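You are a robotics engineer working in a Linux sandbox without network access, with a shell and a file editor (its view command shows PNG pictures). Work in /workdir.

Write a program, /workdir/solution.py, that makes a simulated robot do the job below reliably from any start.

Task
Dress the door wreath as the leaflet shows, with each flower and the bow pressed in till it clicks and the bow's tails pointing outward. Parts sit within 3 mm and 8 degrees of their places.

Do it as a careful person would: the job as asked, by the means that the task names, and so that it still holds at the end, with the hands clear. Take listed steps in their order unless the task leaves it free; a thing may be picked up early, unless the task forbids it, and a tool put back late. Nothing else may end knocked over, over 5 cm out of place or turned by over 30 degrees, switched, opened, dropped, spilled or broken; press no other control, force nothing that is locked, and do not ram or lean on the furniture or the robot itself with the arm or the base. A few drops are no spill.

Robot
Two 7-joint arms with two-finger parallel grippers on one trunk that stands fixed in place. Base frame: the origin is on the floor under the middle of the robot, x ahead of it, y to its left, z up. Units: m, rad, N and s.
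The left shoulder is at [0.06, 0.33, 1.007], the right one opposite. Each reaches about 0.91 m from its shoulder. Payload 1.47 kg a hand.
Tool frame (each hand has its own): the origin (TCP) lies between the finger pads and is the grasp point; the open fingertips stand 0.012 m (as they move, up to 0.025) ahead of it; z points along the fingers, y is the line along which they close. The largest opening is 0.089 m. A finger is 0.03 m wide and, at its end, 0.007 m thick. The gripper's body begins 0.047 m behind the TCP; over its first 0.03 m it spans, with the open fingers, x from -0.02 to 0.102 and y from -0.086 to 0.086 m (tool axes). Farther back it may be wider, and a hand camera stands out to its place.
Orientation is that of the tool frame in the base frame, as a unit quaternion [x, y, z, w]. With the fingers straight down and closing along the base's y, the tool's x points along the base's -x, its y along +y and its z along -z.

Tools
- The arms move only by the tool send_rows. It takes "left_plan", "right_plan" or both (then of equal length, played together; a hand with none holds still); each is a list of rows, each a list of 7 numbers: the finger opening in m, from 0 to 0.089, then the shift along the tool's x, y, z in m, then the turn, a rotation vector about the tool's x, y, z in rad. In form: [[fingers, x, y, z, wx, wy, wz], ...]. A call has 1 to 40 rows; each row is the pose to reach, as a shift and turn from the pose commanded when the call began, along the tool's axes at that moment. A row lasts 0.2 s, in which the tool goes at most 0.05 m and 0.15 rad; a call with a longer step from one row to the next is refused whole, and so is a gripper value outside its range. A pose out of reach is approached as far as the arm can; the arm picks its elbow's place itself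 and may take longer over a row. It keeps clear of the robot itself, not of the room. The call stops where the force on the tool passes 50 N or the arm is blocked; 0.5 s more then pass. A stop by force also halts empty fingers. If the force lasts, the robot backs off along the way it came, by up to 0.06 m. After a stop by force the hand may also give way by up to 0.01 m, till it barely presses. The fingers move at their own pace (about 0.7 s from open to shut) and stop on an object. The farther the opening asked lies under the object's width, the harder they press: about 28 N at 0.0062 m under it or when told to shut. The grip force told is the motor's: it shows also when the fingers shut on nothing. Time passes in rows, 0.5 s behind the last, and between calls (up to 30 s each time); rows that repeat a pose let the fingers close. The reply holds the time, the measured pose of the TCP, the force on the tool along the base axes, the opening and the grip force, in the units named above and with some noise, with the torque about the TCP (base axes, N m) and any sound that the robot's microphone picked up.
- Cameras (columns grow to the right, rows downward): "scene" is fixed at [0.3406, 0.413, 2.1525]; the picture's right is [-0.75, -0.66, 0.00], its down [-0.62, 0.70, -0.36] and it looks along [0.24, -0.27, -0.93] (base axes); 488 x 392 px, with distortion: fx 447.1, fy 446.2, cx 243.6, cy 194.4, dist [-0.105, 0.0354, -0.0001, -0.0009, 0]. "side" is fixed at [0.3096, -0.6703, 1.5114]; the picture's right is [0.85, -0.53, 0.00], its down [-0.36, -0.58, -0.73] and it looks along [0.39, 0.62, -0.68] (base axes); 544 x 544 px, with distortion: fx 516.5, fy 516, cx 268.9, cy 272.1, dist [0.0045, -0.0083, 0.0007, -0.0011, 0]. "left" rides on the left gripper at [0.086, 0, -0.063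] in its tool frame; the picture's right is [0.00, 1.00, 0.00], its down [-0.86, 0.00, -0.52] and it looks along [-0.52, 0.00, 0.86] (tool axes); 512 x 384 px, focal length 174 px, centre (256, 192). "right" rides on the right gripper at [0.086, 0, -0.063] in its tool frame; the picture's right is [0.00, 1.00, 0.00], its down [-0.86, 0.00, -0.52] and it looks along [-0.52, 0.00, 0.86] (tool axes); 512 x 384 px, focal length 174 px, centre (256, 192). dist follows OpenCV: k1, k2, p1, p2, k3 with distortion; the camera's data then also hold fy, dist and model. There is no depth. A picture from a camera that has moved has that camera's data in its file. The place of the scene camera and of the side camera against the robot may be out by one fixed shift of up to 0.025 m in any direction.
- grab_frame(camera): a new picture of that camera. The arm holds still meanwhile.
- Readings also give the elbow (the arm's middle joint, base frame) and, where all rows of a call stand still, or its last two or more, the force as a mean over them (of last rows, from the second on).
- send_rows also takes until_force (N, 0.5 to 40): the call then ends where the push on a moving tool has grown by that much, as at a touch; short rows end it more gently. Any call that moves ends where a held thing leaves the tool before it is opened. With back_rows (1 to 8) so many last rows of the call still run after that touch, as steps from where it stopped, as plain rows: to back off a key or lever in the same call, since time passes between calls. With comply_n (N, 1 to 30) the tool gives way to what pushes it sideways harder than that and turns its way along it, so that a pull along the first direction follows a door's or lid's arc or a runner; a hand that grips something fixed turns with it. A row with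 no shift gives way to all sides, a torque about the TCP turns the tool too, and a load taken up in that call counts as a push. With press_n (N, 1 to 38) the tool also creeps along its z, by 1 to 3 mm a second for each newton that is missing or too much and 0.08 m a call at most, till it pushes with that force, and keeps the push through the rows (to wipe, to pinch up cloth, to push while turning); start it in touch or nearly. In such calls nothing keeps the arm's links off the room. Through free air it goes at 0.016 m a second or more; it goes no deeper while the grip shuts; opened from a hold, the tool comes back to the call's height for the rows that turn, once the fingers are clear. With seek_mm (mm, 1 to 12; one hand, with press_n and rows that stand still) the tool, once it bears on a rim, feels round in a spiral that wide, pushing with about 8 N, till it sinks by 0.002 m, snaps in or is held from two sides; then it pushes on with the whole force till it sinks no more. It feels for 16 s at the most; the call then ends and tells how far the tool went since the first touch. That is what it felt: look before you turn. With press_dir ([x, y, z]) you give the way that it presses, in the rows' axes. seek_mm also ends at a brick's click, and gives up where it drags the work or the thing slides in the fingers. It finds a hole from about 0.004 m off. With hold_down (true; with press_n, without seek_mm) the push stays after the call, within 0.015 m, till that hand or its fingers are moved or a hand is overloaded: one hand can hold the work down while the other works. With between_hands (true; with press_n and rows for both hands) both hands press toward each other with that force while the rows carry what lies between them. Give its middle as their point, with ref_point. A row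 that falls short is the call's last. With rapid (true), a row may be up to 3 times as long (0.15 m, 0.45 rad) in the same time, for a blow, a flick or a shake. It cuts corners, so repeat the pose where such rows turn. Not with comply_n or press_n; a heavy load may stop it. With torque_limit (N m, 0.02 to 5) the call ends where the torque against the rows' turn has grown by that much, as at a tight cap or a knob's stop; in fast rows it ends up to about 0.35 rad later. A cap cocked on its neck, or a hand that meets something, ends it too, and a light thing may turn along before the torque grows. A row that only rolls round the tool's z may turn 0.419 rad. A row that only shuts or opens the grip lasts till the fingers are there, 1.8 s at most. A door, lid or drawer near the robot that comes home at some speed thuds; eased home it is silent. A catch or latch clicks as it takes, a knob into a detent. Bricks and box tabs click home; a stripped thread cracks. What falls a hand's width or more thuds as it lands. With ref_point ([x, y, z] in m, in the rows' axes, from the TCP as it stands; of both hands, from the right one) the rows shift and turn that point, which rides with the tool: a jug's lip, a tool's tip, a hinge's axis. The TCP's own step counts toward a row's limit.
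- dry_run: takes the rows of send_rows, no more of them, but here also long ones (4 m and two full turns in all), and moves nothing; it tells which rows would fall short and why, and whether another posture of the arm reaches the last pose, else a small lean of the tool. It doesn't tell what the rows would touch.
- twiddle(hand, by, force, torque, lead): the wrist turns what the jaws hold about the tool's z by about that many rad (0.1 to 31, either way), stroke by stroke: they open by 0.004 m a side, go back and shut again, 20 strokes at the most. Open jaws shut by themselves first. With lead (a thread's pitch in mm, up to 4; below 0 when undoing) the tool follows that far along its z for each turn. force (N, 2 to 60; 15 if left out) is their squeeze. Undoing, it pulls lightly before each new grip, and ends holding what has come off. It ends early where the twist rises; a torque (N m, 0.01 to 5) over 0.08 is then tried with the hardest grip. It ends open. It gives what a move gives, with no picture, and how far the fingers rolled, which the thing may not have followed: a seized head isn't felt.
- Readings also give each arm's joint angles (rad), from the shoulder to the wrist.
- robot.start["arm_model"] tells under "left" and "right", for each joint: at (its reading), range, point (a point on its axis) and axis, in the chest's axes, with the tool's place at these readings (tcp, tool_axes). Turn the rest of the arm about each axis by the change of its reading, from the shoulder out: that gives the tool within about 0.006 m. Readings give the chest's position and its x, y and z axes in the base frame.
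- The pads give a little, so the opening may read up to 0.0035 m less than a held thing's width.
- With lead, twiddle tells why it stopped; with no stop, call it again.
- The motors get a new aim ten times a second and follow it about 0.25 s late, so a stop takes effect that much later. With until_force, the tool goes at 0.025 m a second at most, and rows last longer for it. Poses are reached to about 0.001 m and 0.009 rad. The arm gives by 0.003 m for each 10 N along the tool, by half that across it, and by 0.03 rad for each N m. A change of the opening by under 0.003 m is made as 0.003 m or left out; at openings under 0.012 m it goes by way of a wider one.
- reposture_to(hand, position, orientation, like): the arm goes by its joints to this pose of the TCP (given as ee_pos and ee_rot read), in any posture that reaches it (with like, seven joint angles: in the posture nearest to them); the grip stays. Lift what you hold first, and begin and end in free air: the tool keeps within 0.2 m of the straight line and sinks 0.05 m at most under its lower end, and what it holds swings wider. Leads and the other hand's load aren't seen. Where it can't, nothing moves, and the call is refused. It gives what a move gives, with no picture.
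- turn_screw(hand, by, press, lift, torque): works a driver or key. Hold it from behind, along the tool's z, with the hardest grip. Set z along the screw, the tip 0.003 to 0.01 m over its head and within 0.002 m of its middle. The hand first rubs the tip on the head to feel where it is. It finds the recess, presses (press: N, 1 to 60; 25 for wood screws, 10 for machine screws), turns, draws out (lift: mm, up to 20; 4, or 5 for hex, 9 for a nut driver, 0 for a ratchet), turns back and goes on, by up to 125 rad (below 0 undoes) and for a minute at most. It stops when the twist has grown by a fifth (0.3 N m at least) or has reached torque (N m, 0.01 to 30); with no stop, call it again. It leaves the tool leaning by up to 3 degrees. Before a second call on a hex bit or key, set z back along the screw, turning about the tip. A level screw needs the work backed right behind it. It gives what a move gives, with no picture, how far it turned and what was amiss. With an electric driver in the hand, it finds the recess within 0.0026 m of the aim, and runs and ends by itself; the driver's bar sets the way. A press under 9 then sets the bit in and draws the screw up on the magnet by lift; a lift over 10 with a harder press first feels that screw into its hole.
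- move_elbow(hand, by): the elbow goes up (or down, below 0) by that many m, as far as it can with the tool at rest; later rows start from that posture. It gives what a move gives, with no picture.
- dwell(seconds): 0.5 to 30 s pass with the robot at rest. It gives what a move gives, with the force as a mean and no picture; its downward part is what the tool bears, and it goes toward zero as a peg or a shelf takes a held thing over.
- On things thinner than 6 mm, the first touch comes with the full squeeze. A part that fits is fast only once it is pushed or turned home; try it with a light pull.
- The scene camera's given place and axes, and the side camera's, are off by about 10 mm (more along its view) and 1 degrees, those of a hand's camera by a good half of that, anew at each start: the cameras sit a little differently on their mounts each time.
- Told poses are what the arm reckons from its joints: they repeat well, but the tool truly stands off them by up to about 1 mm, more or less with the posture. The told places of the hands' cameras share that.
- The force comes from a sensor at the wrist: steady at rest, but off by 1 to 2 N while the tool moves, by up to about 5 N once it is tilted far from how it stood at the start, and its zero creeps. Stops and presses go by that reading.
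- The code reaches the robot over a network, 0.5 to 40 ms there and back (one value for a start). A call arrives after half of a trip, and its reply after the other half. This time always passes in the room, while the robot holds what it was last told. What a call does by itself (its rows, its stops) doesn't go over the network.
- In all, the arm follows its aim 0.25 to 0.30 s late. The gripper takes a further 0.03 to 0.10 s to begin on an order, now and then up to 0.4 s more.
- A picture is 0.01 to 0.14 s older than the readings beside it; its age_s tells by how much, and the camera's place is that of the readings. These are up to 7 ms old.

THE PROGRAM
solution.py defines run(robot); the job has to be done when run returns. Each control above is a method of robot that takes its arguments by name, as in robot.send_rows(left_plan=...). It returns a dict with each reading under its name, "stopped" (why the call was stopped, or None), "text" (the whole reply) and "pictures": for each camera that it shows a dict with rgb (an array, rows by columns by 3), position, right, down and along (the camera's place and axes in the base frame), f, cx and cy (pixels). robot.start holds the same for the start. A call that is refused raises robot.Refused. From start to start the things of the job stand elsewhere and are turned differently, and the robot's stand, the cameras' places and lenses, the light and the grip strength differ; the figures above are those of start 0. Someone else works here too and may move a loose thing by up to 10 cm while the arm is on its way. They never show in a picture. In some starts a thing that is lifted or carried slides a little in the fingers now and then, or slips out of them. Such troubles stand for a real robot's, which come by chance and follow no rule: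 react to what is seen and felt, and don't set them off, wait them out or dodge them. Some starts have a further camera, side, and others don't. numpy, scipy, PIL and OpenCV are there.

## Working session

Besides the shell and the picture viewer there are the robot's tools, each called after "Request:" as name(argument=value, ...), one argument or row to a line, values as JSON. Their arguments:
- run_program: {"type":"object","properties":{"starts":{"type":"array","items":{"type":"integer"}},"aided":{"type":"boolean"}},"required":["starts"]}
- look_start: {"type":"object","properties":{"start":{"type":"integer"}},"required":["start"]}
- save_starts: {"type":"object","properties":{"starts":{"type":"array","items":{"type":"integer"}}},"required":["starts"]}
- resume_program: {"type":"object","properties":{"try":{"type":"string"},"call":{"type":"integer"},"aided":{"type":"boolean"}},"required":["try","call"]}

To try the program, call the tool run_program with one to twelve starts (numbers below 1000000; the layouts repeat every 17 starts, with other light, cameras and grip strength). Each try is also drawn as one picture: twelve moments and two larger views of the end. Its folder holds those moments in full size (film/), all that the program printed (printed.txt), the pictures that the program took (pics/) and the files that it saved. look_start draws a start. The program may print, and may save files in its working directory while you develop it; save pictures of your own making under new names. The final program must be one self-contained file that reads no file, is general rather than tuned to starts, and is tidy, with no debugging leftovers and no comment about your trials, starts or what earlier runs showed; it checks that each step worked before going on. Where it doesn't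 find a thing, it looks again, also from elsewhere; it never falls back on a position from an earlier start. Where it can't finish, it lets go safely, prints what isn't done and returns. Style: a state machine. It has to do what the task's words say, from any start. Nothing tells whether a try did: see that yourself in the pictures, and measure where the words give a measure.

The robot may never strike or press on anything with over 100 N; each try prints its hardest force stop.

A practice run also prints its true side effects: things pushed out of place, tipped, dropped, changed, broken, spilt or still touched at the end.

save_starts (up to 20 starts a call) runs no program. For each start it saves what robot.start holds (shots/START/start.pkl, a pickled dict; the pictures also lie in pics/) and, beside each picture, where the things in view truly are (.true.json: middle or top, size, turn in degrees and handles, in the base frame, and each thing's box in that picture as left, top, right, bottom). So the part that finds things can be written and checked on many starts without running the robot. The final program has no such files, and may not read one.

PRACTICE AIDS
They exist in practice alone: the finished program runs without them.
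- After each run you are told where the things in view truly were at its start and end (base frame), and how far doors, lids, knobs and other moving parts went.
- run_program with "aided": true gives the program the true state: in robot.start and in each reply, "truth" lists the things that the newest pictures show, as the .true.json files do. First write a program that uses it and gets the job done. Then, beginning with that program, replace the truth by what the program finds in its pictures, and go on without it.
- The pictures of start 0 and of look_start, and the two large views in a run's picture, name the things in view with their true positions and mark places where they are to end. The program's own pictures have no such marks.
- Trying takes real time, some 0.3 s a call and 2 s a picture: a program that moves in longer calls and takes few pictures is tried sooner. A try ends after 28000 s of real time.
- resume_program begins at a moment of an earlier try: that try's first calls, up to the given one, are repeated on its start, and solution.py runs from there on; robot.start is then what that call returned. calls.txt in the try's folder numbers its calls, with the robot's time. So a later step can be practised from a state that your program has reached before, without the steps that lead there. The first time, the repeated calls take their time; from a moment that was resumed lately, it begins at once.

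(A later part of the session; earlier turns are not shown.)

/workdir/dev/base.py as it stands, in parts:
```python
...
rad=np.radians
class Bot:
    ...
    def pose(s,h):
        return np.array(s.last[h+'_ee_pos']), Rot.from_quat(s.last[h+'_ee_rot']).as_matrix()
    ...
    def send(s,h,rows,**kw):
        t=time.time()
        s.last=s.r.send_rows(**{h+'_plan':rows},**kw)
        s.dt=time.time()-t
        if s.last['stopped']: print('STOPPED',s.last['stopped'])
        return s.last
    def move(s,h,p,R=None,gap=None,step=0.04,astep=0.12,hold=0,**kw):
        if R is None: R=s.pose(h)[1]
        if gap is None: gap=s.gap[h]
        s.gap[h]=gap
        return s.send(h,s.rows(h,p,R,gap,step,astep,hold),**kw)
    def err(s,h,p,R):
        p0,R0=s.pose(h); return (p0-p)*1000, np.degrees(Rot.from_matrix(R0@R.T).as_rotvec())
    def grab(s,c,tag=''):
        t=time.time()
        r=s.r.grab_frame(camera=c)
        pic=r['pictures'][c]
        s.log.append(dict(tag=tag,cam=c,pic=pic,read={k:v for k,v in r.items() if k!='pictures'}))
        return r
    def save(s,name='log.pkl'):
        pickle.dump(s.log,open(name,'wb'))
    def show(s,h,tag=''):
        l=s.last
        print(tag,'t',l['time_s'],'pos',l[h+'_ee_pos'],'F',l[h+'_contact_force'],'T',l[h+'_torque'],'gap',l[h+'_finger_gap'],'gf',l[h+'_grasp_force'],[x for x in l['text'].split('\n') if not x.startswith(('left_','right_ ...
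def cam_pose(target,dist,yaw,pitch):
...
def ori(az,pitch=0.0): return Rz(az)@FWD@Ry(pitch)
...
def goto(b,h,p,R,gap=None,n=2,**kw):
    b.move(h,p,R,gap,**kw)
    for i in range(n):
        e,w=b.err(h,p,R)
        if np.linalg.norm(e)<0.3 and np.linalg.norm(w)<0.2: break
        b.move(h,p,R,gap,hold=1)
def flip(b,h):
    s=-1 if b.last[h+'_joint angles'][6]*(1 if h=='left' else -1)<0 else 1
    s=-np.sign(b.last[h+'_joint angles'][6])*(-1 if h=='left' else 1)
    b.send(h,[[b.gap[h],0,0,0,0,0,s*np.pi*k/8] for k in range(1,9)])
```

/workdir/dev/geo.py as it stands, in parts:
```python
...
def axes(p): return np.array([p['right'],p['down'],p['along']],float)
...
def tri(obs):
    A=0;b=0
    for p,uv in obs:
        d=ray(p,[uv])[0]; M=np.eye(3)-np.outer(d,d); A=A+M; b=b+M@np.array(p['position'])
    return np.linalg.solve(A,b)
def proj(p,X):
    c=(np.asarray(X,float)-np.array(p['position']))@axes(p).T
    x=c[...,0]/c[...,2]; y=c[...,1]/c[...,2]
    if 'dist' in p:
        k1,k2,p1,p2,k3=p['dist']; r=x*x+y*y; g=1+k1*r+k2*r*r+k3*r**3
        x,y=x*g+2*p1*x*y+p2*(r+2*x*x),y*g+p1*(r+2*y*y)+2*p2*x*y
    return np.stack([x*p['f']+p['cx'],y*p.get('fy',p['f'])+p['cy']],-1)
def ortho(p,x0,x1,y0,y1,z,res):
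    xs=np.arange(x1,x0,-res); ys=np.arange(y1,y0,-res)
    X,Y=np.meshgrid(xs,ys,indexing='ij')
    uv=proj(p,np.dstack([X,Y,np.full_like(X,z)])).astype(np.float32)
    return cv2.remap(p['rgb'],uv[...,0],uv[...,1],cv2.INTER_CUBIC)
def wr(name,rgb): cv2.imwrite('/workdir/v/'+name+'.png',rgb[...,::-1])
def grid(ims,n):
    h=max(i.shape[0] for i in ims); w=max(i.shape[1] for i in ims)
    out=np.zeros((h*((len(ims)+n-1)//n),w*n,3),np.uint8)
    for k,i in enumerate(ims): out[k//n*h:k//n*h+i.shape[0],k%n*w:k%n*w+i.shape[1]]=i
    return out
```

View /workdir/v/a.png

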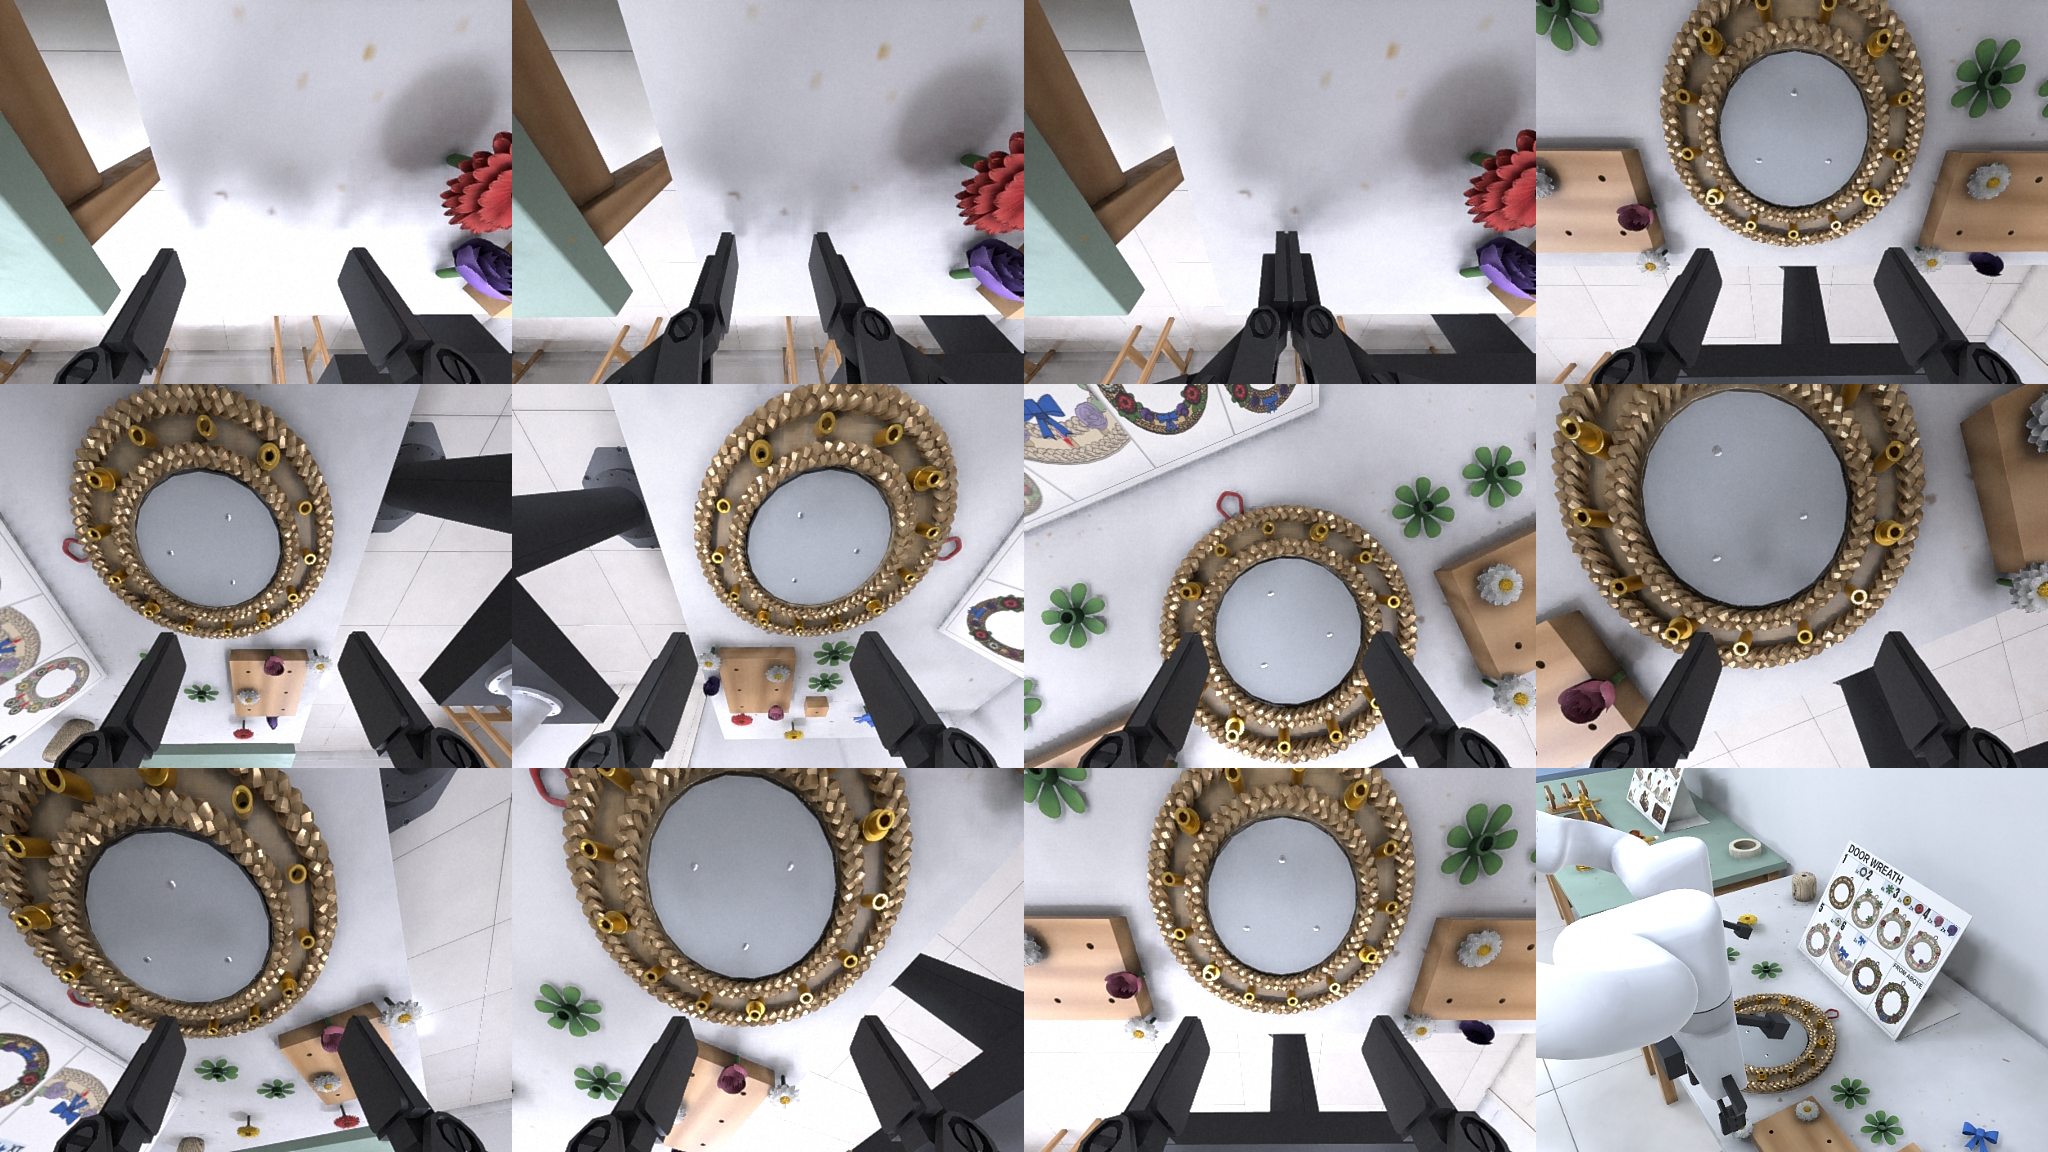

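```bash
cd /workdir/dev; python3 -c "
from geo import *
L=pickle.load(open('../runs/004_start0/log.pkl','rb'))
wr('a',grid([ortho(L[k]['pic'],0.52,0.82,-0.1,0.2,0.768,0.0005) for k in (8,9,10,11,13,14)],3))
from scipy.spatial.transform import Rotation as Rot
for l in L[8:]:
    r=l['read'];p=l['pic']; R=Rot.from_quat(r['left_ee_rot']).as_matrix()
    print(R.T@(p['position']-r['left_ee_pos']),axes(p)@R[:,0],axes(p)@R[:,1],r['left_ee_rot'],p['f'])
for k in range(17):
    s=pickle.load(open(f'../shots/{k}/start.pkl','rb'))
    for h in ('left','right'):
        p=s['pictures'][h];R=Rot.from_quat(s[h+'_ee_rot']).as_matrix()
        print(k,h,R.T@(p['position']-s[h+'_ee_pos']),axes(p)[2]@R,p['f'],p['cx'],p['cy'],s[h+'_ee_pos'],s[h+'_joint angles'])
"

```

```text
Traceback (most recent call last):
  File "<string>", line 7, in <module>
    r=l['read'];p=l['pic']; R=Rot.from_quat(r['left_ee_rot']).as_matrix()
                                            ~^^^^^^^^^^^^^^^
KeyError: 'left_ee_rot'
```

View /workdir/v/a.png

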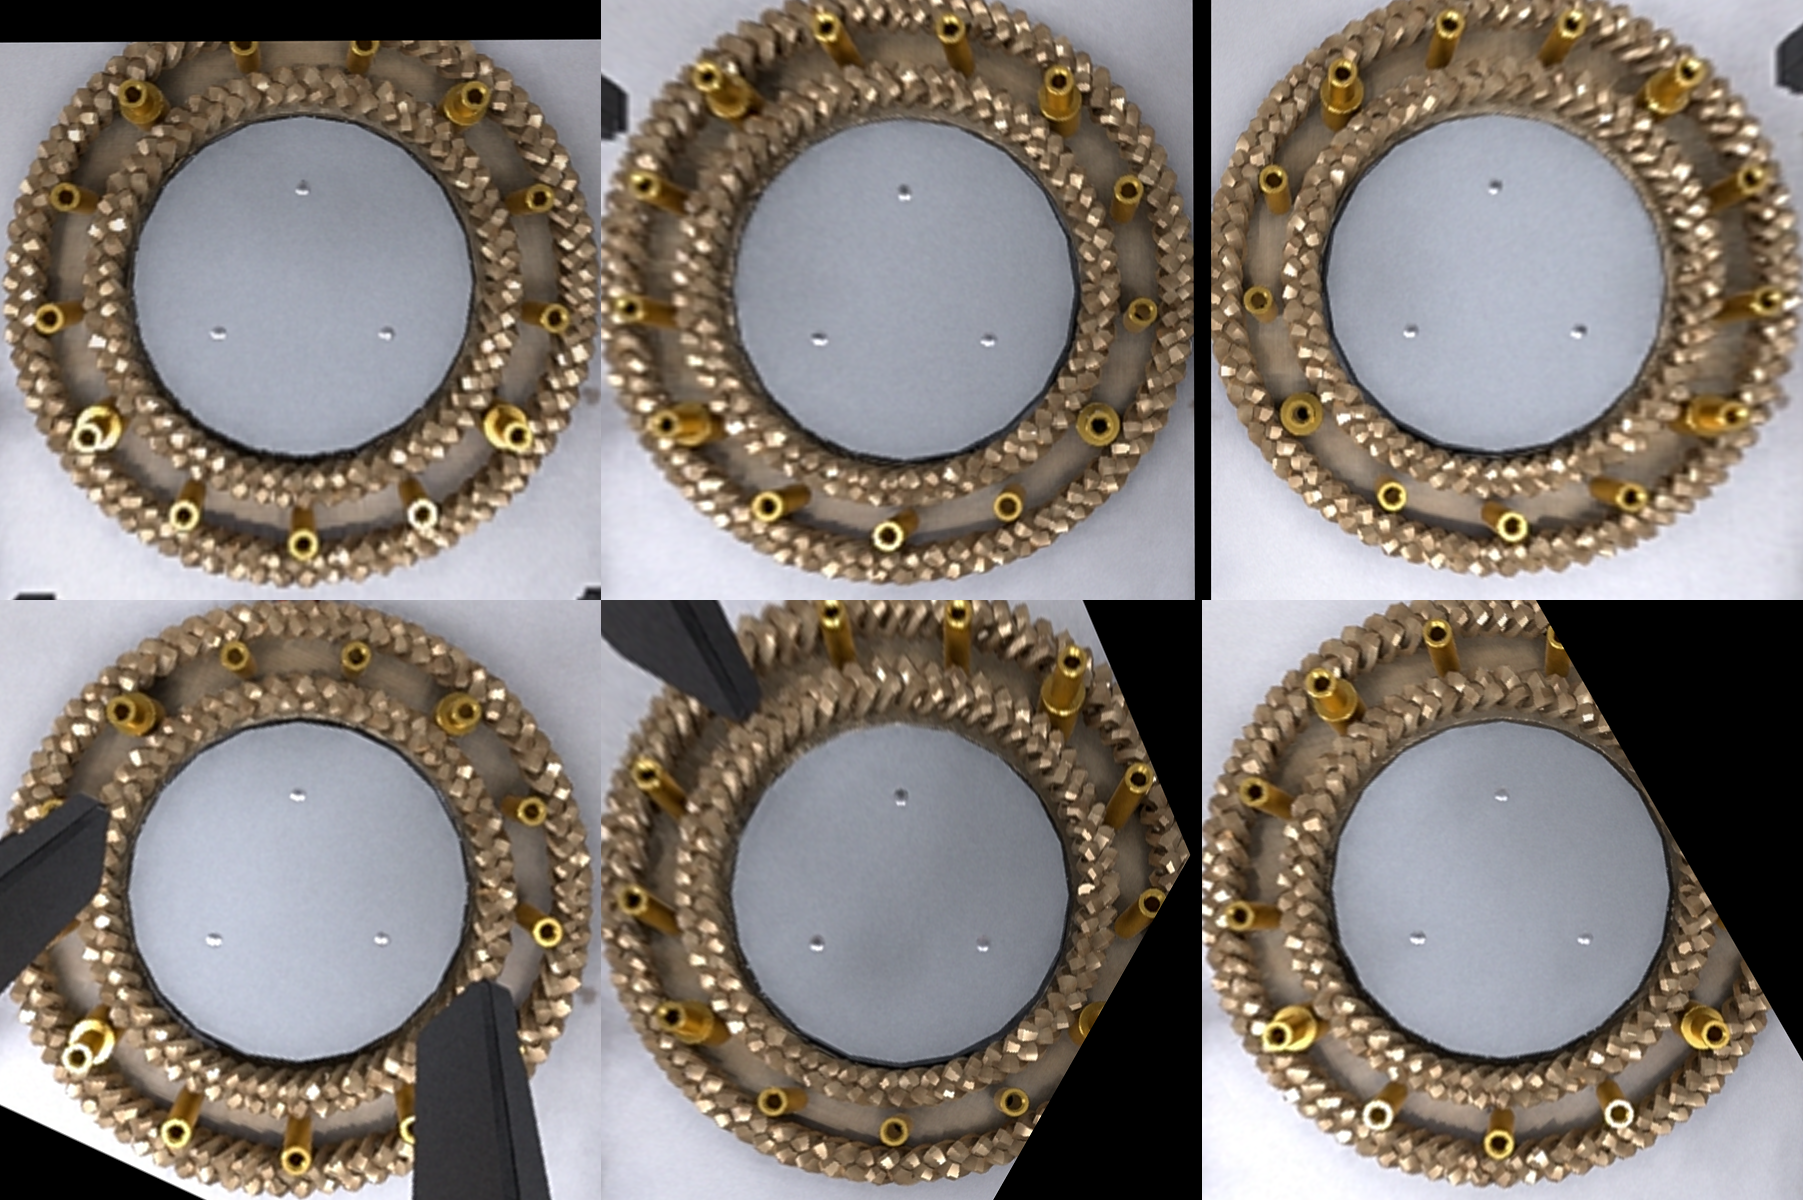

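```bash
cd /workdir/dev; cat > cal0.py <<'E'
from geo import *
from scipy.spatial.transform import Rotation as Rot
from scipy.optimize import least_squares
L=pickle.load(open('../runs/004_start0/log.pkl','rb'))
pics=[l['pic'] for l in L[8:15]]
def corr(p,e):
    q=dict(p); A=axes(p); B=Rot.from_rotvec(e[3:6]).as_matrix().T@A
    q['right'],q['down'],q['along']=B; q['position']=np.array(p['position'])+e[:3]@A; q['f']=p['f']*(1+e[6]); q['dist']=[e[7],0,0,0,0]; return q
res=0.0004
yy,xx=np.mgrid[-20:21,-20:21]*res; rr=np.hypot(xx,yy)
from scipy.special import erf
st=lambda r0: 0.5+0.5*erf((rr-r0)/0.0008)
ring=st(0.0037)*(1-st(0.0064)); hole=1-st(0.0034); out=st(0.0068)*(1-st(0.0082))
T=(ring/ring.sum()-0.6*hole/hole.sum()-0.4*out/out.sum()).astype(np.float32)
def find(p,X,w):
    n=int(w/res)+20
    im=ortho(p,X[0]-n*res-res/2,X[0]+n*res,X[1]-n*res-res/2,X[1]+n*res,X[2],res).astype(np.float32)
    y=0.5*(im[...,0]+im[...,1])-0.7*im[...,2]
    s=cv2.matchTemplate(y,T,cv2.TM_CCORR)
    i,j=np.unravel_index(s.argmax(),s.shape)
    if min(i,j)==0 or i==s.shape[0]-1 or j==s.shape[1]-1: return None,0,im
    di=0.5*(s[i-1,j]-s[i+1,j])/(s[i-1,j]-2*s[i,j]+s[i+1,j]); dj=0.5*(s[i,j-1]-s[i,j+1])/(s[i,j-1]-2*s[i,j]+s[i,j+1])
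    P=np.array([X[0]+(n-20-i-di)*res,X[1]+(n-20-j-dj)*res,X[2]])
    return proj(p,P),s[i,j],im
def sock(w,k): a=w[2]+np.pi+k*2*np.pi/13; return np.array([w[0]+w[3]*np.cos(a),w[1]+w[3]*np.sin(a),w[4]])
e=np.zeros(8); w=np.array([0.67,0.05,0,0.123,0.772])
for it,win in enumerate([0.009,0.004,0.002]):
    obs=[];ims=[]
    for i,p in enumerate(pics):
        q=corr(p,e)
        for k in range(13):
            X=sock(w,k); uv=proj(q,X)
            if not(10<uv[0]<502 and 10<uv[1]<374): ims.append(np.zeros((10,10,3),np.uint8)); continue
            uv,s,im=find(q,X,win); ims.append(cv2.resize(im.astype(np.uint8),None,fx=2.5,fy=2.5))
            if s>25: obs.append((i,k,uv,s))
    def f(x): 
        qs=[corr(p,x[:8]) for p in pics]
        return np.r_[np.concatenate([proj(qs[i],sock(x[8:],k))-uv for i,k,uv,s in obs])]
    r=least_squares(f,np.r_[e,w],loss='soft_l1',f_scale=0.3,x_scale=0.001); e=r.x[:8];w=r.x[8:]
    d=r.fun.reshape(-1,2); print(len(obs),e,w,np.median(np.hypot(*d.T)),np.hypot(*d.T).max())
print(np.sqrt(np.diag(np.linalg.inv(r.jac.T@r.jac)))*0.3*1000)
for k in range(13):
    o=[(corr(pics[i],e),uv) for i,kk,uv,s in obs if kk==k]
    X=tri(o); print(k,len(o),(X-sock(w,k))*1000,np.round([s for i,kk,uv,s in obs if kk==k]))
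for i in range(7): print(i,np.mean([d[n] for n,o in enumerate(obs) if o[0]==i],0))
wr('a',grid(ims,13))
E
python3 cal0.py; python3 -c "
from geo import *
from scipy.spatial.transform import Rotation as Rot
for k in range(17):
    s=pickle.load(open(f'../shots/{k}/start.pkl','rb'))
    for h in ('left','right'):
        p=s['pictures'][h];R=Rot.from_quat(s[h+'_ee_rot']).as_matrix()
        print(k,h,R.T@(p['position']-s[h+'_ee_pos']),axes(p)[2]@R,p['f'],p['cx'],p['cy'],s[h+'_ee_pos'],np.round(s[h+'_joint angles'],1))
"
```

```text
36 [-0.0041 -0.0033  0.0096  0.0107  0.0091 -0.0002  0.0091 -0.0033] [0.6786 0.0511 0.0017 0.1196 0.7693] 0.2657557680321339 10.31055812037102
70 [-0.0041 -0.0036  0.0094  0.0092  0.0088 -0.001   0.0079 -0.0006] [0.6786 0.0511 0.0027 0.1196 0.7694] 0.33358369313223757 4.121097056807728
56 [-0.0041 -0.0036  0.0101  0.0101  0.0089 -0.      0.0037  0.0004] [0.6786 0.0511 0.0016 0.1196 0.769 ] 0.2248777375159755 3.055130414453352
[0.1903 0.2224 0.7617 1.3764 0.8445 0.9676 3.576  1.1516 0.1384 0.0675 1.0792 0.2168 0.4822]
0 7 [ 0.1198 -0.1058  0.3484] [55. 50. 52. 64. 64. 47. 68.]
1 6 [-0.0336 -0.0508 -0.1346] [33. 51. 44. 28. 29. 50.]
2 1 [ 18.8905  20.6524 268.3846] [44.]
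3 5 [ 0.0619 -0.242  -0.6802] [41. 32. 26. 68. 41.]
4 5 [ 0.2001 -0.1917 -0.641 ] [37. 41. 28. 43. 48.]
5 2 [-0.5157  0.5076  5.3114] [39. 31.]
6 4 [-0.0508  0.0518 -0.3325] [46. 40. 36. 41.]
7 5 [-0.0126 -0.0108 -0.2169] [45. 47. 32. 36. 53.]
8 2 [-0.1505 -0.4472  4.3394] [37. 39.]
9 6 [-0.053 -0.079  0.119] [39. 29. 46. 51. 37. 46.]
10 6 [ 0.0593 -0.1728  0.2832] [51. 28. 35. 44. 38. 43.]
11 1 [  4.0455 -12.5586 159.9765] [40.]
12 6 [ 0.1278 -0.1132  0.5033] [46. 58. 61. 52. 32. 47.]
0 [-0.1411  0.4659]
1 [-0.1306  0.0203]
2 [0.0525 0.0027]
3 [0.116  0.0134]
4 [ 0.14  -0.124]
5 [0.0055 0.0244]
6 [0.1054 0.0134]
0 left [ 0.0869  0.0001 -0.0636] [-0.5167  0.0028  0.8562] 173.9 256.0 192.0 [0.5352, 0.3302, 1.0175] [ 1.7 -0.7 -1.4  1.9 -0.7  1.5 -2.6]
0 right [ 0.0868  0.0005 -0.0631] [-0.5164  0.0023  0.8564] 173.9 256.0 192.0 [0.3697, -0.1306, 1.0852] [ 1.1 -0.4 -0.4  2.1 -0.1  1.5 -2.4]
1 left [ 0.0858 -0.0007 -0.064 ] [-0.5167  0.0005  0.8562] 173.9 256.0 192.0 [0.4679, 0.4212, 1.0611] [-1.4 -0.4  0.9  2.   0.3  1.4  2.6]
1 right [ 0.086  -0.0009 -0.0629] [-0.5169 -0.0006  0.856 ] 173.9 256.0 192.0 [0.3904, -0.0248, 1.0764] [ 0.5 -0.1  0.2  1.8  0.   1.4 -2.4]
2 left [ 0.0859 -0.0004 -0.0638] [-0.5166  0.0011  0.8561] 173.9 256.0 192.0 [0.4321, 0.1673, 1.0335] [ 0.7 -0.3 -0.2  2.1 -0.1  1.3 -2.7]
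2 right [ 0.0854 -0.0006 -0.063 ] [-0.5165  0.0012  0.8563] 173.9 256.0 192.0 [0.4681, -0.2317, 1.0038] [ 1.6 -0.6 -1.2  2.1 -0.6  1.4 -2.4]
3 left [ 0.0867 -0.0008 -0.0641] [-0.5174 -0.0009  0.8557] 173.9 256.0 192.0 [0.3967, 0.238, 1.0881] [ 1.1 -0.5 -0.6  2.1 -0.3  1.5 -2.6]
3 right [ 0.0868 -0.0004 -0.0633] [-0.5166  0.      0.8563] 173.9 256.0 192.0 [0.4479, -0.1169, 1.0155] [ 0.6 -0.1 -0.1  2.  -0.   1.2 -2.6]
4 left [ 0.087  -0.0007 -0.0637] [-0.5184  0.0012  0.8552] 173.9 256.0 192.0 [0.4226, 0.1887, 1.0174] [ 0.7 -0.3 -0.3  2.2 -0.1  1.2 -2.7]
4 right [ 0.0867 -0.0003 -0.063 ] [-0.5171  0.0013  0.856 ] 173.9 256.0 192.0 [0.4273, -0.178, 1.0695] [ 1.5 -0.5 -0.8  2.  -0.3  1.5 -2.4]
5 left [ 0.0854  0.0008 -0.0632] [-0.5171 -0.0011  0.8559] 173.9 256.0 192.0 [0.4536, 0.0928, 1.0122] [ 0.5 -0.1  0.   2.   0.   1.2 -2.6]
5 right [ 0.0848  0.0006 -0.062 ] [-0.5162  0.0005  0.8564] 173.9 256.0 192.0 [0.4208, -0.1917, 1.0843] [ 1.4 -0.5 -0.8  2.  -0.4  1.5 -2.4]
6 left [ 0.0865 -0.0003 -0.0639] [-0.5169  0.0003  0.8561] 173.9 256.0 192.0 [0.4165, 0.2017, 1.0759] [ 0.7 -0.4 -0.3  2.1 -0.1  1.4 -2.7]
6 right [ 0.0866 -0.0004 -0.0631] [-0.5165 -0.0007  0.8563] 173.9 256.0 192.0 [0.4336, -0.1609, 1.0175] [ 1.4 -0.4 -0.9  2.1 -0.3  1.3 -2.5]
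7 left [ 0.0869  0.0005 -0.0643] [-0.5169  0.0021  0.8561] 173.9 256.0 192.0 [0.4763, 0.242, 0.9861] [ 1.4 -0.4 -1.1  2.1 -0.4  1.2 -2.6]
7 right [ 0.0863  0.0007 -0.0629] [-0.5163  0.0021  0.8564] 173.9 256.0 192.0 [0.4271, -0.1791, 1.0045] [ 1.4 -0.5 -0.9  2.2 -0.4  1.3 -2.4]
8 left [ 0.084  -0.0007 -0.0616] [-0.5162 -0.0003  0.8565] 173.9 256.0 192.0 [0.4281, 0.1754, 1.0381] [ 0.7 -0.3 -0.3  2.1 -0.1  1.3 -2.7]
8 right [ 0.0859 -0.0006 -0.0626] [-0.5169 -0.0005  0.856 ] 173.9 256.0 192.0 [0.4487, -0.2907, 1.0027] [ 1.2 -0.5 -0.9  2.2 -0.4  1.3 -2.6]
9 left [ 0.0872  0.     -0.064 ] [-0.5182 -0.0014  0.8553] 173.9 256.0 192.0 [0.3662, 0.139, 1.08] [ 1.1 -0.4 -0.4  2.1 -0.2  1.4 -2.4]
9 right [ 0.087   0.0005 -0.063 ] [-0.5186 -0.0013  0.855 ] 173.9 256.0 192.0 [0.4352, -0.1577, 1.038] [ 1.4 -0.4 -0.9  2.1 -0.3  1.3 -2.5]
10 left [ 0.0856 -0.0007 -0.0638] [-0.5172 -0.0005  0.8559] 173.9 256.0 192.0 [0.4419, 0.2712, 1.0742] [ 1.1 -0.5 -0.8  2.  -0.3  1.5 -2.7]
10 right [ 0.0863 -0.0005 -0.063 ] [-0.5173 -0.001   0.8558] 173.9 256.0 192.0 [0.611, -0.2297, 0.9804] [-0.5  0.4  0.9  1.6 -0.3  1.3 -2.7]
11 left [ 0.0856 -0.0007 -0.0639] [-0.5156 -0.0006  0.8569] 173.9 256.0 192.0 [0.4297, 0.1721, 0.9958] [ 0.7 -0.3 -0.3  2.2 -0.1  1.2 -2.7]
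11 right [ 0.0856 -0.001  -0.0632] [-0.5155 -0.0002  0.8569] 173.9 256.0 192.0 [0.4471, -0.1186, 0.9957] [ 0.6 -0.1 -0.1  2.1 -0.   1.2 -2.6]
12 left [ 0.0871  0.0002 -0.0639] [-0.5172  0.0002  0.8559] 173.9 256.0 192.0 [0.3689, 0.1308, 1.0793] [ 1.1 -0.4 -0.4  2.1 -0.2  1.4 -2.4]
12 right [ 0.0865  0.0004 -0.063 ] [-0.5175  0.0002  0.8557] 173.9 256.0 192.0 [0.4301, -0.1693, 1.0049] [ 1.4 -0.4 -0.9  2.2 -0.3  1.3 -2.4]
13 left [ 0.0867  0.0007 -0.0638] [-0.5176  0.0002  0.8557] 173.9 256.0 192.0 [0.4258, 0.1797, 1.0445] [ 0.7 -0.3 -0.3  2.1 -0.1  1.3 -2.7]
13 right [ 0.0864  0.0008 -0.0632] [-0.5176  0.0004  0.8557] 173.9 256.0 192.0 [0.497, -0.2706, 0.9947] [ 1.4 -0.3 -1.1  2.1 -0.3  1.2 -2.8]
14 left [ 0.087   0.001  -0.0642] [-0.5154  0.0004  0.8569] 173.9 256.0 192.0 [0.538, 0.1862, 0.9817] [ 2.2 -0.6 -1.6  1.9 -0.6  1.3 -2.4]
14 right [ 0.0866  0.0008 -0.0628] [-0.5166  0.001   0.8562] 173.9 256.0 192.0 [0.418, -0.2005, 1.0757] [ 1.4 -0.5 -0.8  2.  -0.4  1.5 -2.4]
15 left [ 0.0861  0.0008 -0.0638] [-0.5179  0.0012  0.8555] 173.9 256.0 192.0 [0.4153, 0.2041, 1.0835] [ 0.7 -0.4 -0.3  2.1 -0.1  1.4 -2.7]
15 right [ 0.0861  0.0002 -0.0632] [-0.5183  0.0018  0.8552] 173.9 256.0 192.0 [0.5323, -0.2162, 0.9869] [-1.1  0.5  1.6  1.9 -0.5  1.3 -2.5]
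16 left [ 0.0852  0.     -0.0639] [-0.5165 -0.0014  0.8563] 173.9 256.0 192.0 [0.409, 0.2164, 1.0889] [ 0.9 -0.4 -0.5  2.1 -0.2  1.5 -2.6]
16 right [ 0.0855 -0.0007 -0.063 ] [-0.5168 -0.0004  0.8561] 173.9 256.0 192.0 [0.441, -0.1405, 1.0352] [ 1.5 -0.3 -0.9  2.  -0.2  1.3 -2.5]
```

View /workdir/v/a.png

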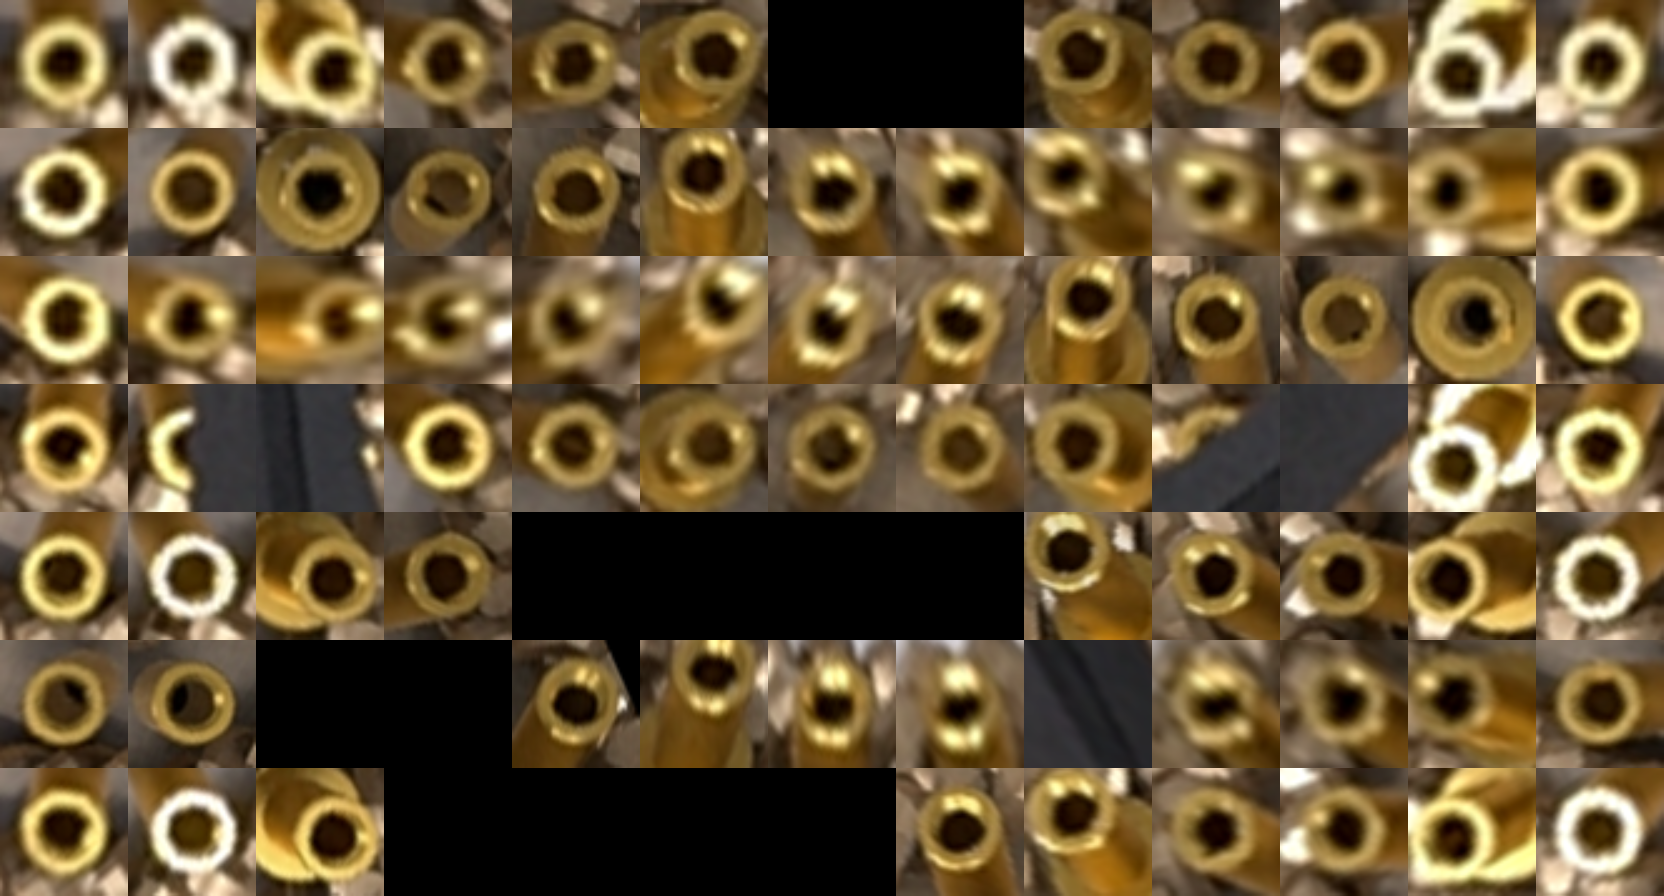

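```bash
cd /workdir && python3 - <<'E'
s=open('dev/base.py').read()
s=s.replace("read={k:v for k,v in r.items() if k!='pictures'}","read={k:v for k,v in s.last.items() if k!='pictures'},truth=r.get('truth')")
s=s.replace("if not x.startswith(('left_','right_','chest','time_s'))","if not x.startswith(('left_','right_','chest','time_s','left joints','right joints','truth'))")
s=s.replace("if s.last['stopped']: print('STOPPED',s.last['stopped'])","if s.last['stopped'] and 'as much as was asked' not in s.last['stopped']: print('STOPPED',s.last['stopped'])")
s+='''
def tip(g): return np.interp(g,[0,0.02,0.035,0.045,0.055,0.07,0.089],[0.0244,0.0252,0.0245,0.0234,0.022,0.0187,0.0121])
def truth(r,near,name=''):
    t=[t for t in (r.get('truth') or []) if name in t['name']]
    if not t: return None
    t=min(t,key=lambda t:np.linalg.norm(np.array(t['centre'])-near)); return t['name'],t['centre'],t['yaw'],t['tilt']
'''
open('dev/base.py','w').write(s)
E
cat > dev/e3.py <<'E'
def run(robot):
    b=Bot(robot); h='left'
    flip(b,'left'); flip(b,'right')
    Ro=np.array([[0,0,1.],[1,0,0],[0,1,0]]).T
    goto(b,'right',[0.45,-0.25,0.95],ori(rad(45),rad(40)))
    goto(b,'right',[0.50,-0.04,0.885],Ro); print(b.err('right',[0.50,-0.04,0.885],Ro),b.last['right_joint angles'])
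    for name,xy,zt,w,az in [('gerbera',(0.653,0.537),0.762,0.052,20),('daisy',(0.636,0.35),0.767,0.044,0),('collar',(0.744,0.395),0.7445,0.024,0),('rose',(0.591,0.24),0.768,0.036,90)]:
        R=ori(rad(az)); g=w+0.014
        goto(b,h,[*xy,0.90],R,g); 
        goto(b,h,[*xy,0.83],R,g); b.grab(h,name+' above')
        goto(b,h,[*xy,zt+tip(w)+0.01],R,g); b.grab(h,name+' near')
        b.move(h,[*xy,zt+tip(w)],R,step=0.003,until_force=2); b.show(h,name+' down')
        p0,_=b.pose(h)
        b.move(h,p0,R,w-0.008,hold=3); b.show(h,name+' grip'); r=b.grab(h,name+' grip'); print(truth(r,p0))
        b.move(h,p0+[0,0,0.04],R,step=0.01); b.show(h,'lift')
        goto(b,h,[*xy,1.0],R)
        goto(b,h,[0.5,0.2,1.0],ori(rad(90)))
        goto(b,h,[0.5,0.02,1.0],ori(rad(90))); r=b.grab('right',name+' side'); b.show(h,'shown'); print(truth(r,b.pose(h)[0]))
        goto(b,h,[0.5,0.02,1.04],ori(rad(90))); r=b.grab('right',name+' below')
        goto(b,h,[0.5,0.02,1.0],ori(rad(0))); r=b.grab('right',name+' side2'); b.grab(h,'own')
        goto(b,h,[0.5,0.2,1.0],ori(rad(0)))
        goto(b,h,[*xy,0.9],R)
        goto(b,h,p0+[0,0,0.03],R)
        b.move(h,p0+[0,0,-0.002],R,step=0.003,until_force=2); b.show(h,name+' back')
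        b.move(h,b.pose(h)[0],R,g,hold=3)
        goto(b,h,[*xy,0.90],R,g); r=b.grab(h,'put'); print(truth(r,p0))
    goto(b,h,[0.55,0.25,0.93],ori(rad(0)),0.089); b.grab('right','hand'); 
    goto(b,h,[0.55,0.25,0.85],ori(rad(0)),0.089); b.grab('right','hand'); 
    goto(b,h,[0.55,0.25,0.85],ori(rad(90)),0.089); b.grab('right','hand'); 
    goto(b,h,[0.55,0.25,0.85],ori(rad(90)),0.04,hold=3); b.grab('right','hand'); 
    b.save()
E
cat dev/base.py dev/e3.py > solution.py
```

```text
(no output)
```

Request:
run_program(
  starts=[0],
  aided=true,
)

```text
start 0: the program ran to its end; ended at 237 s after 216 calls; force stops 0; side effects: none; picture: runs/005_start0/film.png
truly, at the start (base frame, m): leaf collar middle [0.744, 0.395, 0.745], turned -174.0 degrees; leaf collar middle [0.805, 0.279, 0.745], turned 67.0 degrees; leaf collar middle [0.745, -0.165, 0.745], turned -26.0 degrees; leaf collar middle [0.745, -0.265, 0.745], turned 4.0 degrees; blue ribbon bow middle [0.857, -0.39, 0.759], turned -55.0 degrees; purple paper rose middle [0.495, -0.254, 0.752], turned -128.0 degrees; red paper gerbera middle [0.653, 0.537, 0.758], turned 166.0 degrees; white paper daisy middle [0.636, 0.35, 0.762], turned -90.0 degrees; pink paper rose middle [0.636, -0.322, 0.766], turned -90.0 degrees; yellow paper gerbera middle [0.688, -0.474, 0.758], turned -115.0 degrees; white paper daisy middle [0.512, 0.248, 0.758], turned 43.0 degrees; white paper daisy middle [0.636, -0.178, 0.762], turned -90.0 degrees; yellow paper gerbera middle [0.86, 0.48, 0.758], turned 69.0 degrees; pink paper rose middle [0.591, 0.24, 0.766], turned 72.0 degrees; white paper daisy middle [0.517, -0.145, 0.758], turned 72.0 degrees; red paper gerbera middle [0.556,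 -0.376, 0.758], turned -77.0 degrees
truly, at the end (base frame, m): leaf collar middle [0.744, 0.394, 0.745], turned -174.0 degrees; leaf collar middle [0.805, 0.279, 0.745], turned 67.0 degrees; leaf collar middle [0.745, -0.165, 0.745], turned -26.0 degrees; leaf collar middle [0.745, -0.265, 0.745], turned 4.0 degrees; blue ribbon bow middle [0.857, -0.39, 0.759], turned -55.0 degrees; purple paper rose middle [0.495, -0.254, 0.752], turned -128.0 degrees; red paper gerbera middle [0.651, 0.537, 0.758], turned 174.0 degrees; white paper daisy middle [0.635, 0.349, 0.762], turned -102.0 degrees; pink paper rose middle [0.636, -0.322, 0.766], turned -90.0 degrees; yellow paper gerbera middle [0.688, -0.474, 0.758], turned -115.0 degrees; white paper daisy middle [0.512, 0.248, 0.758], turned 43.0 degrees; white paper daisy middle [0.636, -0.178, 0.762], turned -90.0 degrees; yellow paper gerbera middle [0.86, 0.48, 0.758], turned 69.0 degrees; pink paper rose middle [0.581, 0.186, 0.763], turned -67.0 degrees; white paper daisy middle [0.517, -0.145, 0.758], turned 72.0 degrees; red paper gerbera middle [0.556, -0.376, 0.758], turned -77.0 degrees
.5, 0.1, 0.5] T [0.0, 0.08, 0.0] gap 0.0577 gf 0.0 []
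daisy grip t 77.3 pos [0.6361, 0.3504, 0.7908] F [-0.1, -0.3, 2.7] T [0.04, 0.06, 0.01] gap 0.0416 gf 16.0 []
('white paper daisy', [0.636, 0.35, 0.762], -90.0, 1)
lift t 78.7 pos [0.6355, 0.3488, 0.8305] F [0.6, -0.4, 0.5] T [0.05, 0.08, 0.0] gap 0.0416 gf 16.2 []
shown t 90.8 pos [0.5008, 0.0199, 0.9994] F [0.4, -0.3, 0.7] T [0.05, 0.05, 0.0] gap 0.0408 gf 14.3 []
('white paper daisy', [0.501, 0.02, 0.972], -10.0, 1)
daisy back t 112.2 pos [0.6353, 0.349, 0.7897] F [0.5, 0.3, 1.1] T [-0.05, 0.04, 0.0] gap 0.0403 gf 16.3 ["stopped in row 11 (left hand): the force on the tool changed by as much as was asked; the commanded pose now lies on the row's line, as far along as the tool got"]
('white paper daisy', [0.635, 0.349, 0.762], -102.0, 0)
collar down t 126.4 pos [0.7446, 0.3948, 0.7698] F [0.3, 0.0, 0.6] T [-0.01, 0.04, 0.01] gap 0.0377 gf 0.0 []
collar grip t 128.2 pos [0.7442, 0.3948, 0.7694] F [0.6, -0.2, 0.6] T [0.03, 0.08, 0.01] gap 0.0203 gf 16.4 []
('leaf collar', [0.744, 0.395, 0.746], -174.0, 0)
lift t 129.8 pos [0.7451, 0.395, 0.8098] F [0.3, 0.0, 0.4] T [0.0, 0.05, 0.0] gap 0.0203 gf 16.5 []
shown t 142.2 pos [0.5009, 0.0199, 1.0001] F [0.3, -0.1, 0.6] T [0.01, 0.04, 0.01] gap 0.0203 gf 16.3 []
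('leaf collar', [0.501, 0.019, 0.976], -84.0, 0)
collar back t 163.3 pos [0.7442, 0.394, 0.7688] F [0.7, -0.1, 1.4] T [0.0, 0.14, 0.0] gap 0.0203 gf 16.5 ["stopped in row 11 (left hand): the force on the tool changed by as much as was asked; the commanded pose now lies on the row's line, as far along as the tool got"]
('leaf collar', [0.744, 0.394, 0.745], -174.0, 0)
rose down t 179.9 pos [0.5909, 0.2406, 0.7923] F [0.3, -0.4, 1.1] T [0.05, 0.05, 0.01] gap 0.0497 gf 0.1 []
rose grip t 181.8 pos [0.5909, 0.2407, 0.7922] F [0.3, -0.2, 0.8] T [0.02, 0.04, 0.0] gap 0.0335 gf 16.4 []
('pink paper rose', [0.591, 0.24, 0.766], 73.0, 3)
lift t 183.4 pos [0.5906, 0.24, 0.8319] F [0.4, -0.2, 0.6] T [0.03, 0.06, 0.0] gap 0.0335 gf 16.5 []
shown t 193.3 pos [0.4998, 0.0202, 1.0001] F [0.4, -0.5, 0.8] T [0.08, 0.06, 0.0] gap 0.0335 gf 16.0 []
('pink paper rose', [0.5, 0.019, 0.974], 73.0, 4)
rose back t 215.6 pos [0.5905, 0.2403, 0.7923] F [-0.1, -0.3, 1.6] T [0.03, 0.03, 0.01] gap 0.0335 gf 16.2 ["stopped in row 11 (left hand): the force on the tool changed by as much as was asked; the commanded pose now lies on the row's line, as far along as the tool got"]
('pink paper rose', [0.581, 0.186, 0.763], -67.0, 153)
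```

```bash
cd /workdir; cut -c1-150 runs/005_start0/printed.txt | head -14; cd dev; python3 -c "
from geo import *
from scipy.spatial.transform import Rotation as Rot
L=pickle.load(open('../runs/005_start0/log.pkl','rb'))
wr('a',grid([l['pic']['rgb'] for l in L if l['cam']=='left'],5))
wr('b',grid([l['pic']['rgb'] for l in L if l['cam']=='right'],4))
for l in L:
    r=l['read'];p=l['pic'];h=l['cam']; R=Rot.from_quat(r[h+'_ee_rot']).as_matrix()
    if h=='left': print(l['tag'],R.T@(p['position']-r[h+'_ee_pos']),np.degrees(Rot.from_matrix(axes(p)@R@np.array([[0,1,0],[-.8562,0,-.5167],[-.5167,0,.8562]]).T).as_rotvec()),r[h+'_ee_rot'])
"
```

```text
(array([-0.7,  0.1,  0.2]), array([-0.    ,  0.    , -0.2292])) [1.993, -1.73, -1.817, 2.292, -0.101, 0.401, -1.768]
gerbera down t 25.2 pos [0.6529, 0.5373, 0.7841] F [0.4, 0.0, 0.3] T [0.0, 0.06, 0.0] gap 0.066 gf 0.1 []
gerbera grip t 27.1 pos [0.6525, 0.5373, 0.7844] F [0.4, 0.2, 0.7] T [-0.02, 0.05, 0.01] gap 0.0497 gf 16.2 []
('red paper gerbera', [0.652, 0.537, 0.758], 167.0, 2)
lift t 28.4 pos [0.6526, 0.5364, 0.8239] F [0.4, 0.1, 0.2] T [-0.02, 0.06, 0.01] gap 0.0497 gf 16.3 []
shown t 40.0 pos [0.4998, 0.0201, 0.9993] F [0.3, 0.2, 0.2] T [-0.03, 0.04, 0.01] gap 0.0497 gf 16.7 []
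('red paper gerbera', [0.5, 0.019, 0.973], -124.0, 1)
gerbera back t 60.6 pos [0.6525, 0.5369, 0.7889] F [0.6, 0.2, 1.1] T [0.0, 0.08, 0.01] gap 0.0484 gf 15.7 ["stopped in row 11 (left hand): the force o
('red paper gerbera', [0.651, 0.537, 0.758], 174.0, 0)
daisy down t 75.4 pos [0.6361, 0.3493, 0.7906] F [0.5, 0.1, 0.5] T [0.0, 0.08, 0.0] gap 0.0577 gf 0.0 []
daisy grip t 77.3 pos [0.6361, 0.3504, 0.7908] F [-0.1, -0.3, 2.7] T [0.04, 0.06, 0.01] gap 0.0416 gf 16.0 []
('white paper daisy', [0.636, 0.35, 0.762], -90.0, 1)
lift t 78.7 pos [0.6355, 0.3488, 0.8305] F [0.6, -0.4, 0.5] T [0.05, 0.08, 0.0] gap 0.0416 gf 16.2 []
shown t 90.8 pos [0.5008, 0.0199, 0.9994] F [0.4, -0.3, 0.7] T [0.05, 0.05, 0.0] gap 0.0408 gf 14.3 []
gerbera above [ 0.086  -0.0005 -0.0638] [0.1143 0.0781 0.1151] [0.985, 0.173, 0.0, -0.001]
gerbera near [ 0.0856 -0.0006 -0.0637] [0.0856 0.0777 0.1254] [0.985, 0.175, 0.001, -0.004]
gerbera grip [ 0.0856 -0.0005 -0.0639] [-0.0011  0.0223  0.0994] [0.984, 0.175, 0.0, -0.004]
own [ 0.0853 -0.0003 -0.0636] [0.1031 0.0821 0.1103] [1.0, 0.0, 0.001, 0.004]
put [ 0.0857 -0.0006 -0.0639] [0.0093 0.1033 0.2089] [0.985, 0.175, 0.001, 0.001]
daisy above [ 0.0853 -0.0004 -0.064 ] [0.0348 0.0598 0.258 ] [1.0, 0.003, 0.003, 0.002]
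daisy near [ 0.0851 -0.0006 -0.0637] [0.0552 0.0242 0.1715] [1.0, -0.001, -0.003, 0.001]
daisy grip [ 0.0854 -0.     -0.0637] [0.1283 0.087  0.072 ] [1.0, 0.002, -0.002, 0.001]
own [ 0.0853 -0.0007 -0.0638] [ 0.0813 -0.0226  0.2167] [1.0, -0.004, -0.001, 0.0]
put [ 0.0858 -0.0001 -0.064 ] [0.116  0.0809 0.1363] [1.0, 0.0, 0.002, 0.003]
collar above [ 0.0854 -0.0004 -0.0639] [0.1001 0.0234 0.128 ] [1.0, 0.0, 0.0, 0.001]
collar near [ 0.0857 -0.0004 -0.0639] [0.0618 0.0234 0.1618] [1.0, 0.0, 0.0, 0.001]
collar grip [ 0.0857 -0.0004 -0.0636] [0.2016 0.0095 0.1294] [1.0, 0.0, 0.004, -0.002]
own [ 0.0854 -0.0004 -0.0638] [0.0874 0.0067 0.1246] [1.0, 0.001, 0.0, 0.0]
put [ 0.0852 -0.0002 -0.0637] [0.1039 0.0854 0.1311] [1.0, -0.002, 0.004, 0.0]
rose above [ 0.0867 -0.0009 -0.0639] [-0.0098 -0.0404  0.1394] [0.708, 0.706, 0.001, -0.001]
rose near [ 0.0864 -0.001  -0.0639] [-0.199  -0.0358  0.1162] [0.708, 0.706, 0.0, 0.001]
rose grip [ 0.0864 -0.0005 -0.064 ] [-0.1342  0.0831  0.1319] [0.705, 0.71, 0.001, 0.001]
own [ 0.0854 -0.0003 -0.0637] [0.0666 0.0879 0.133 ] [1.0, 0.001, 0.0, 0.001]
put [ 0.0865 -0.0007 -0.0642] [-0.1514  0.0136  0.0703] [0.707, 0.707, 0.002, 0.0]
```

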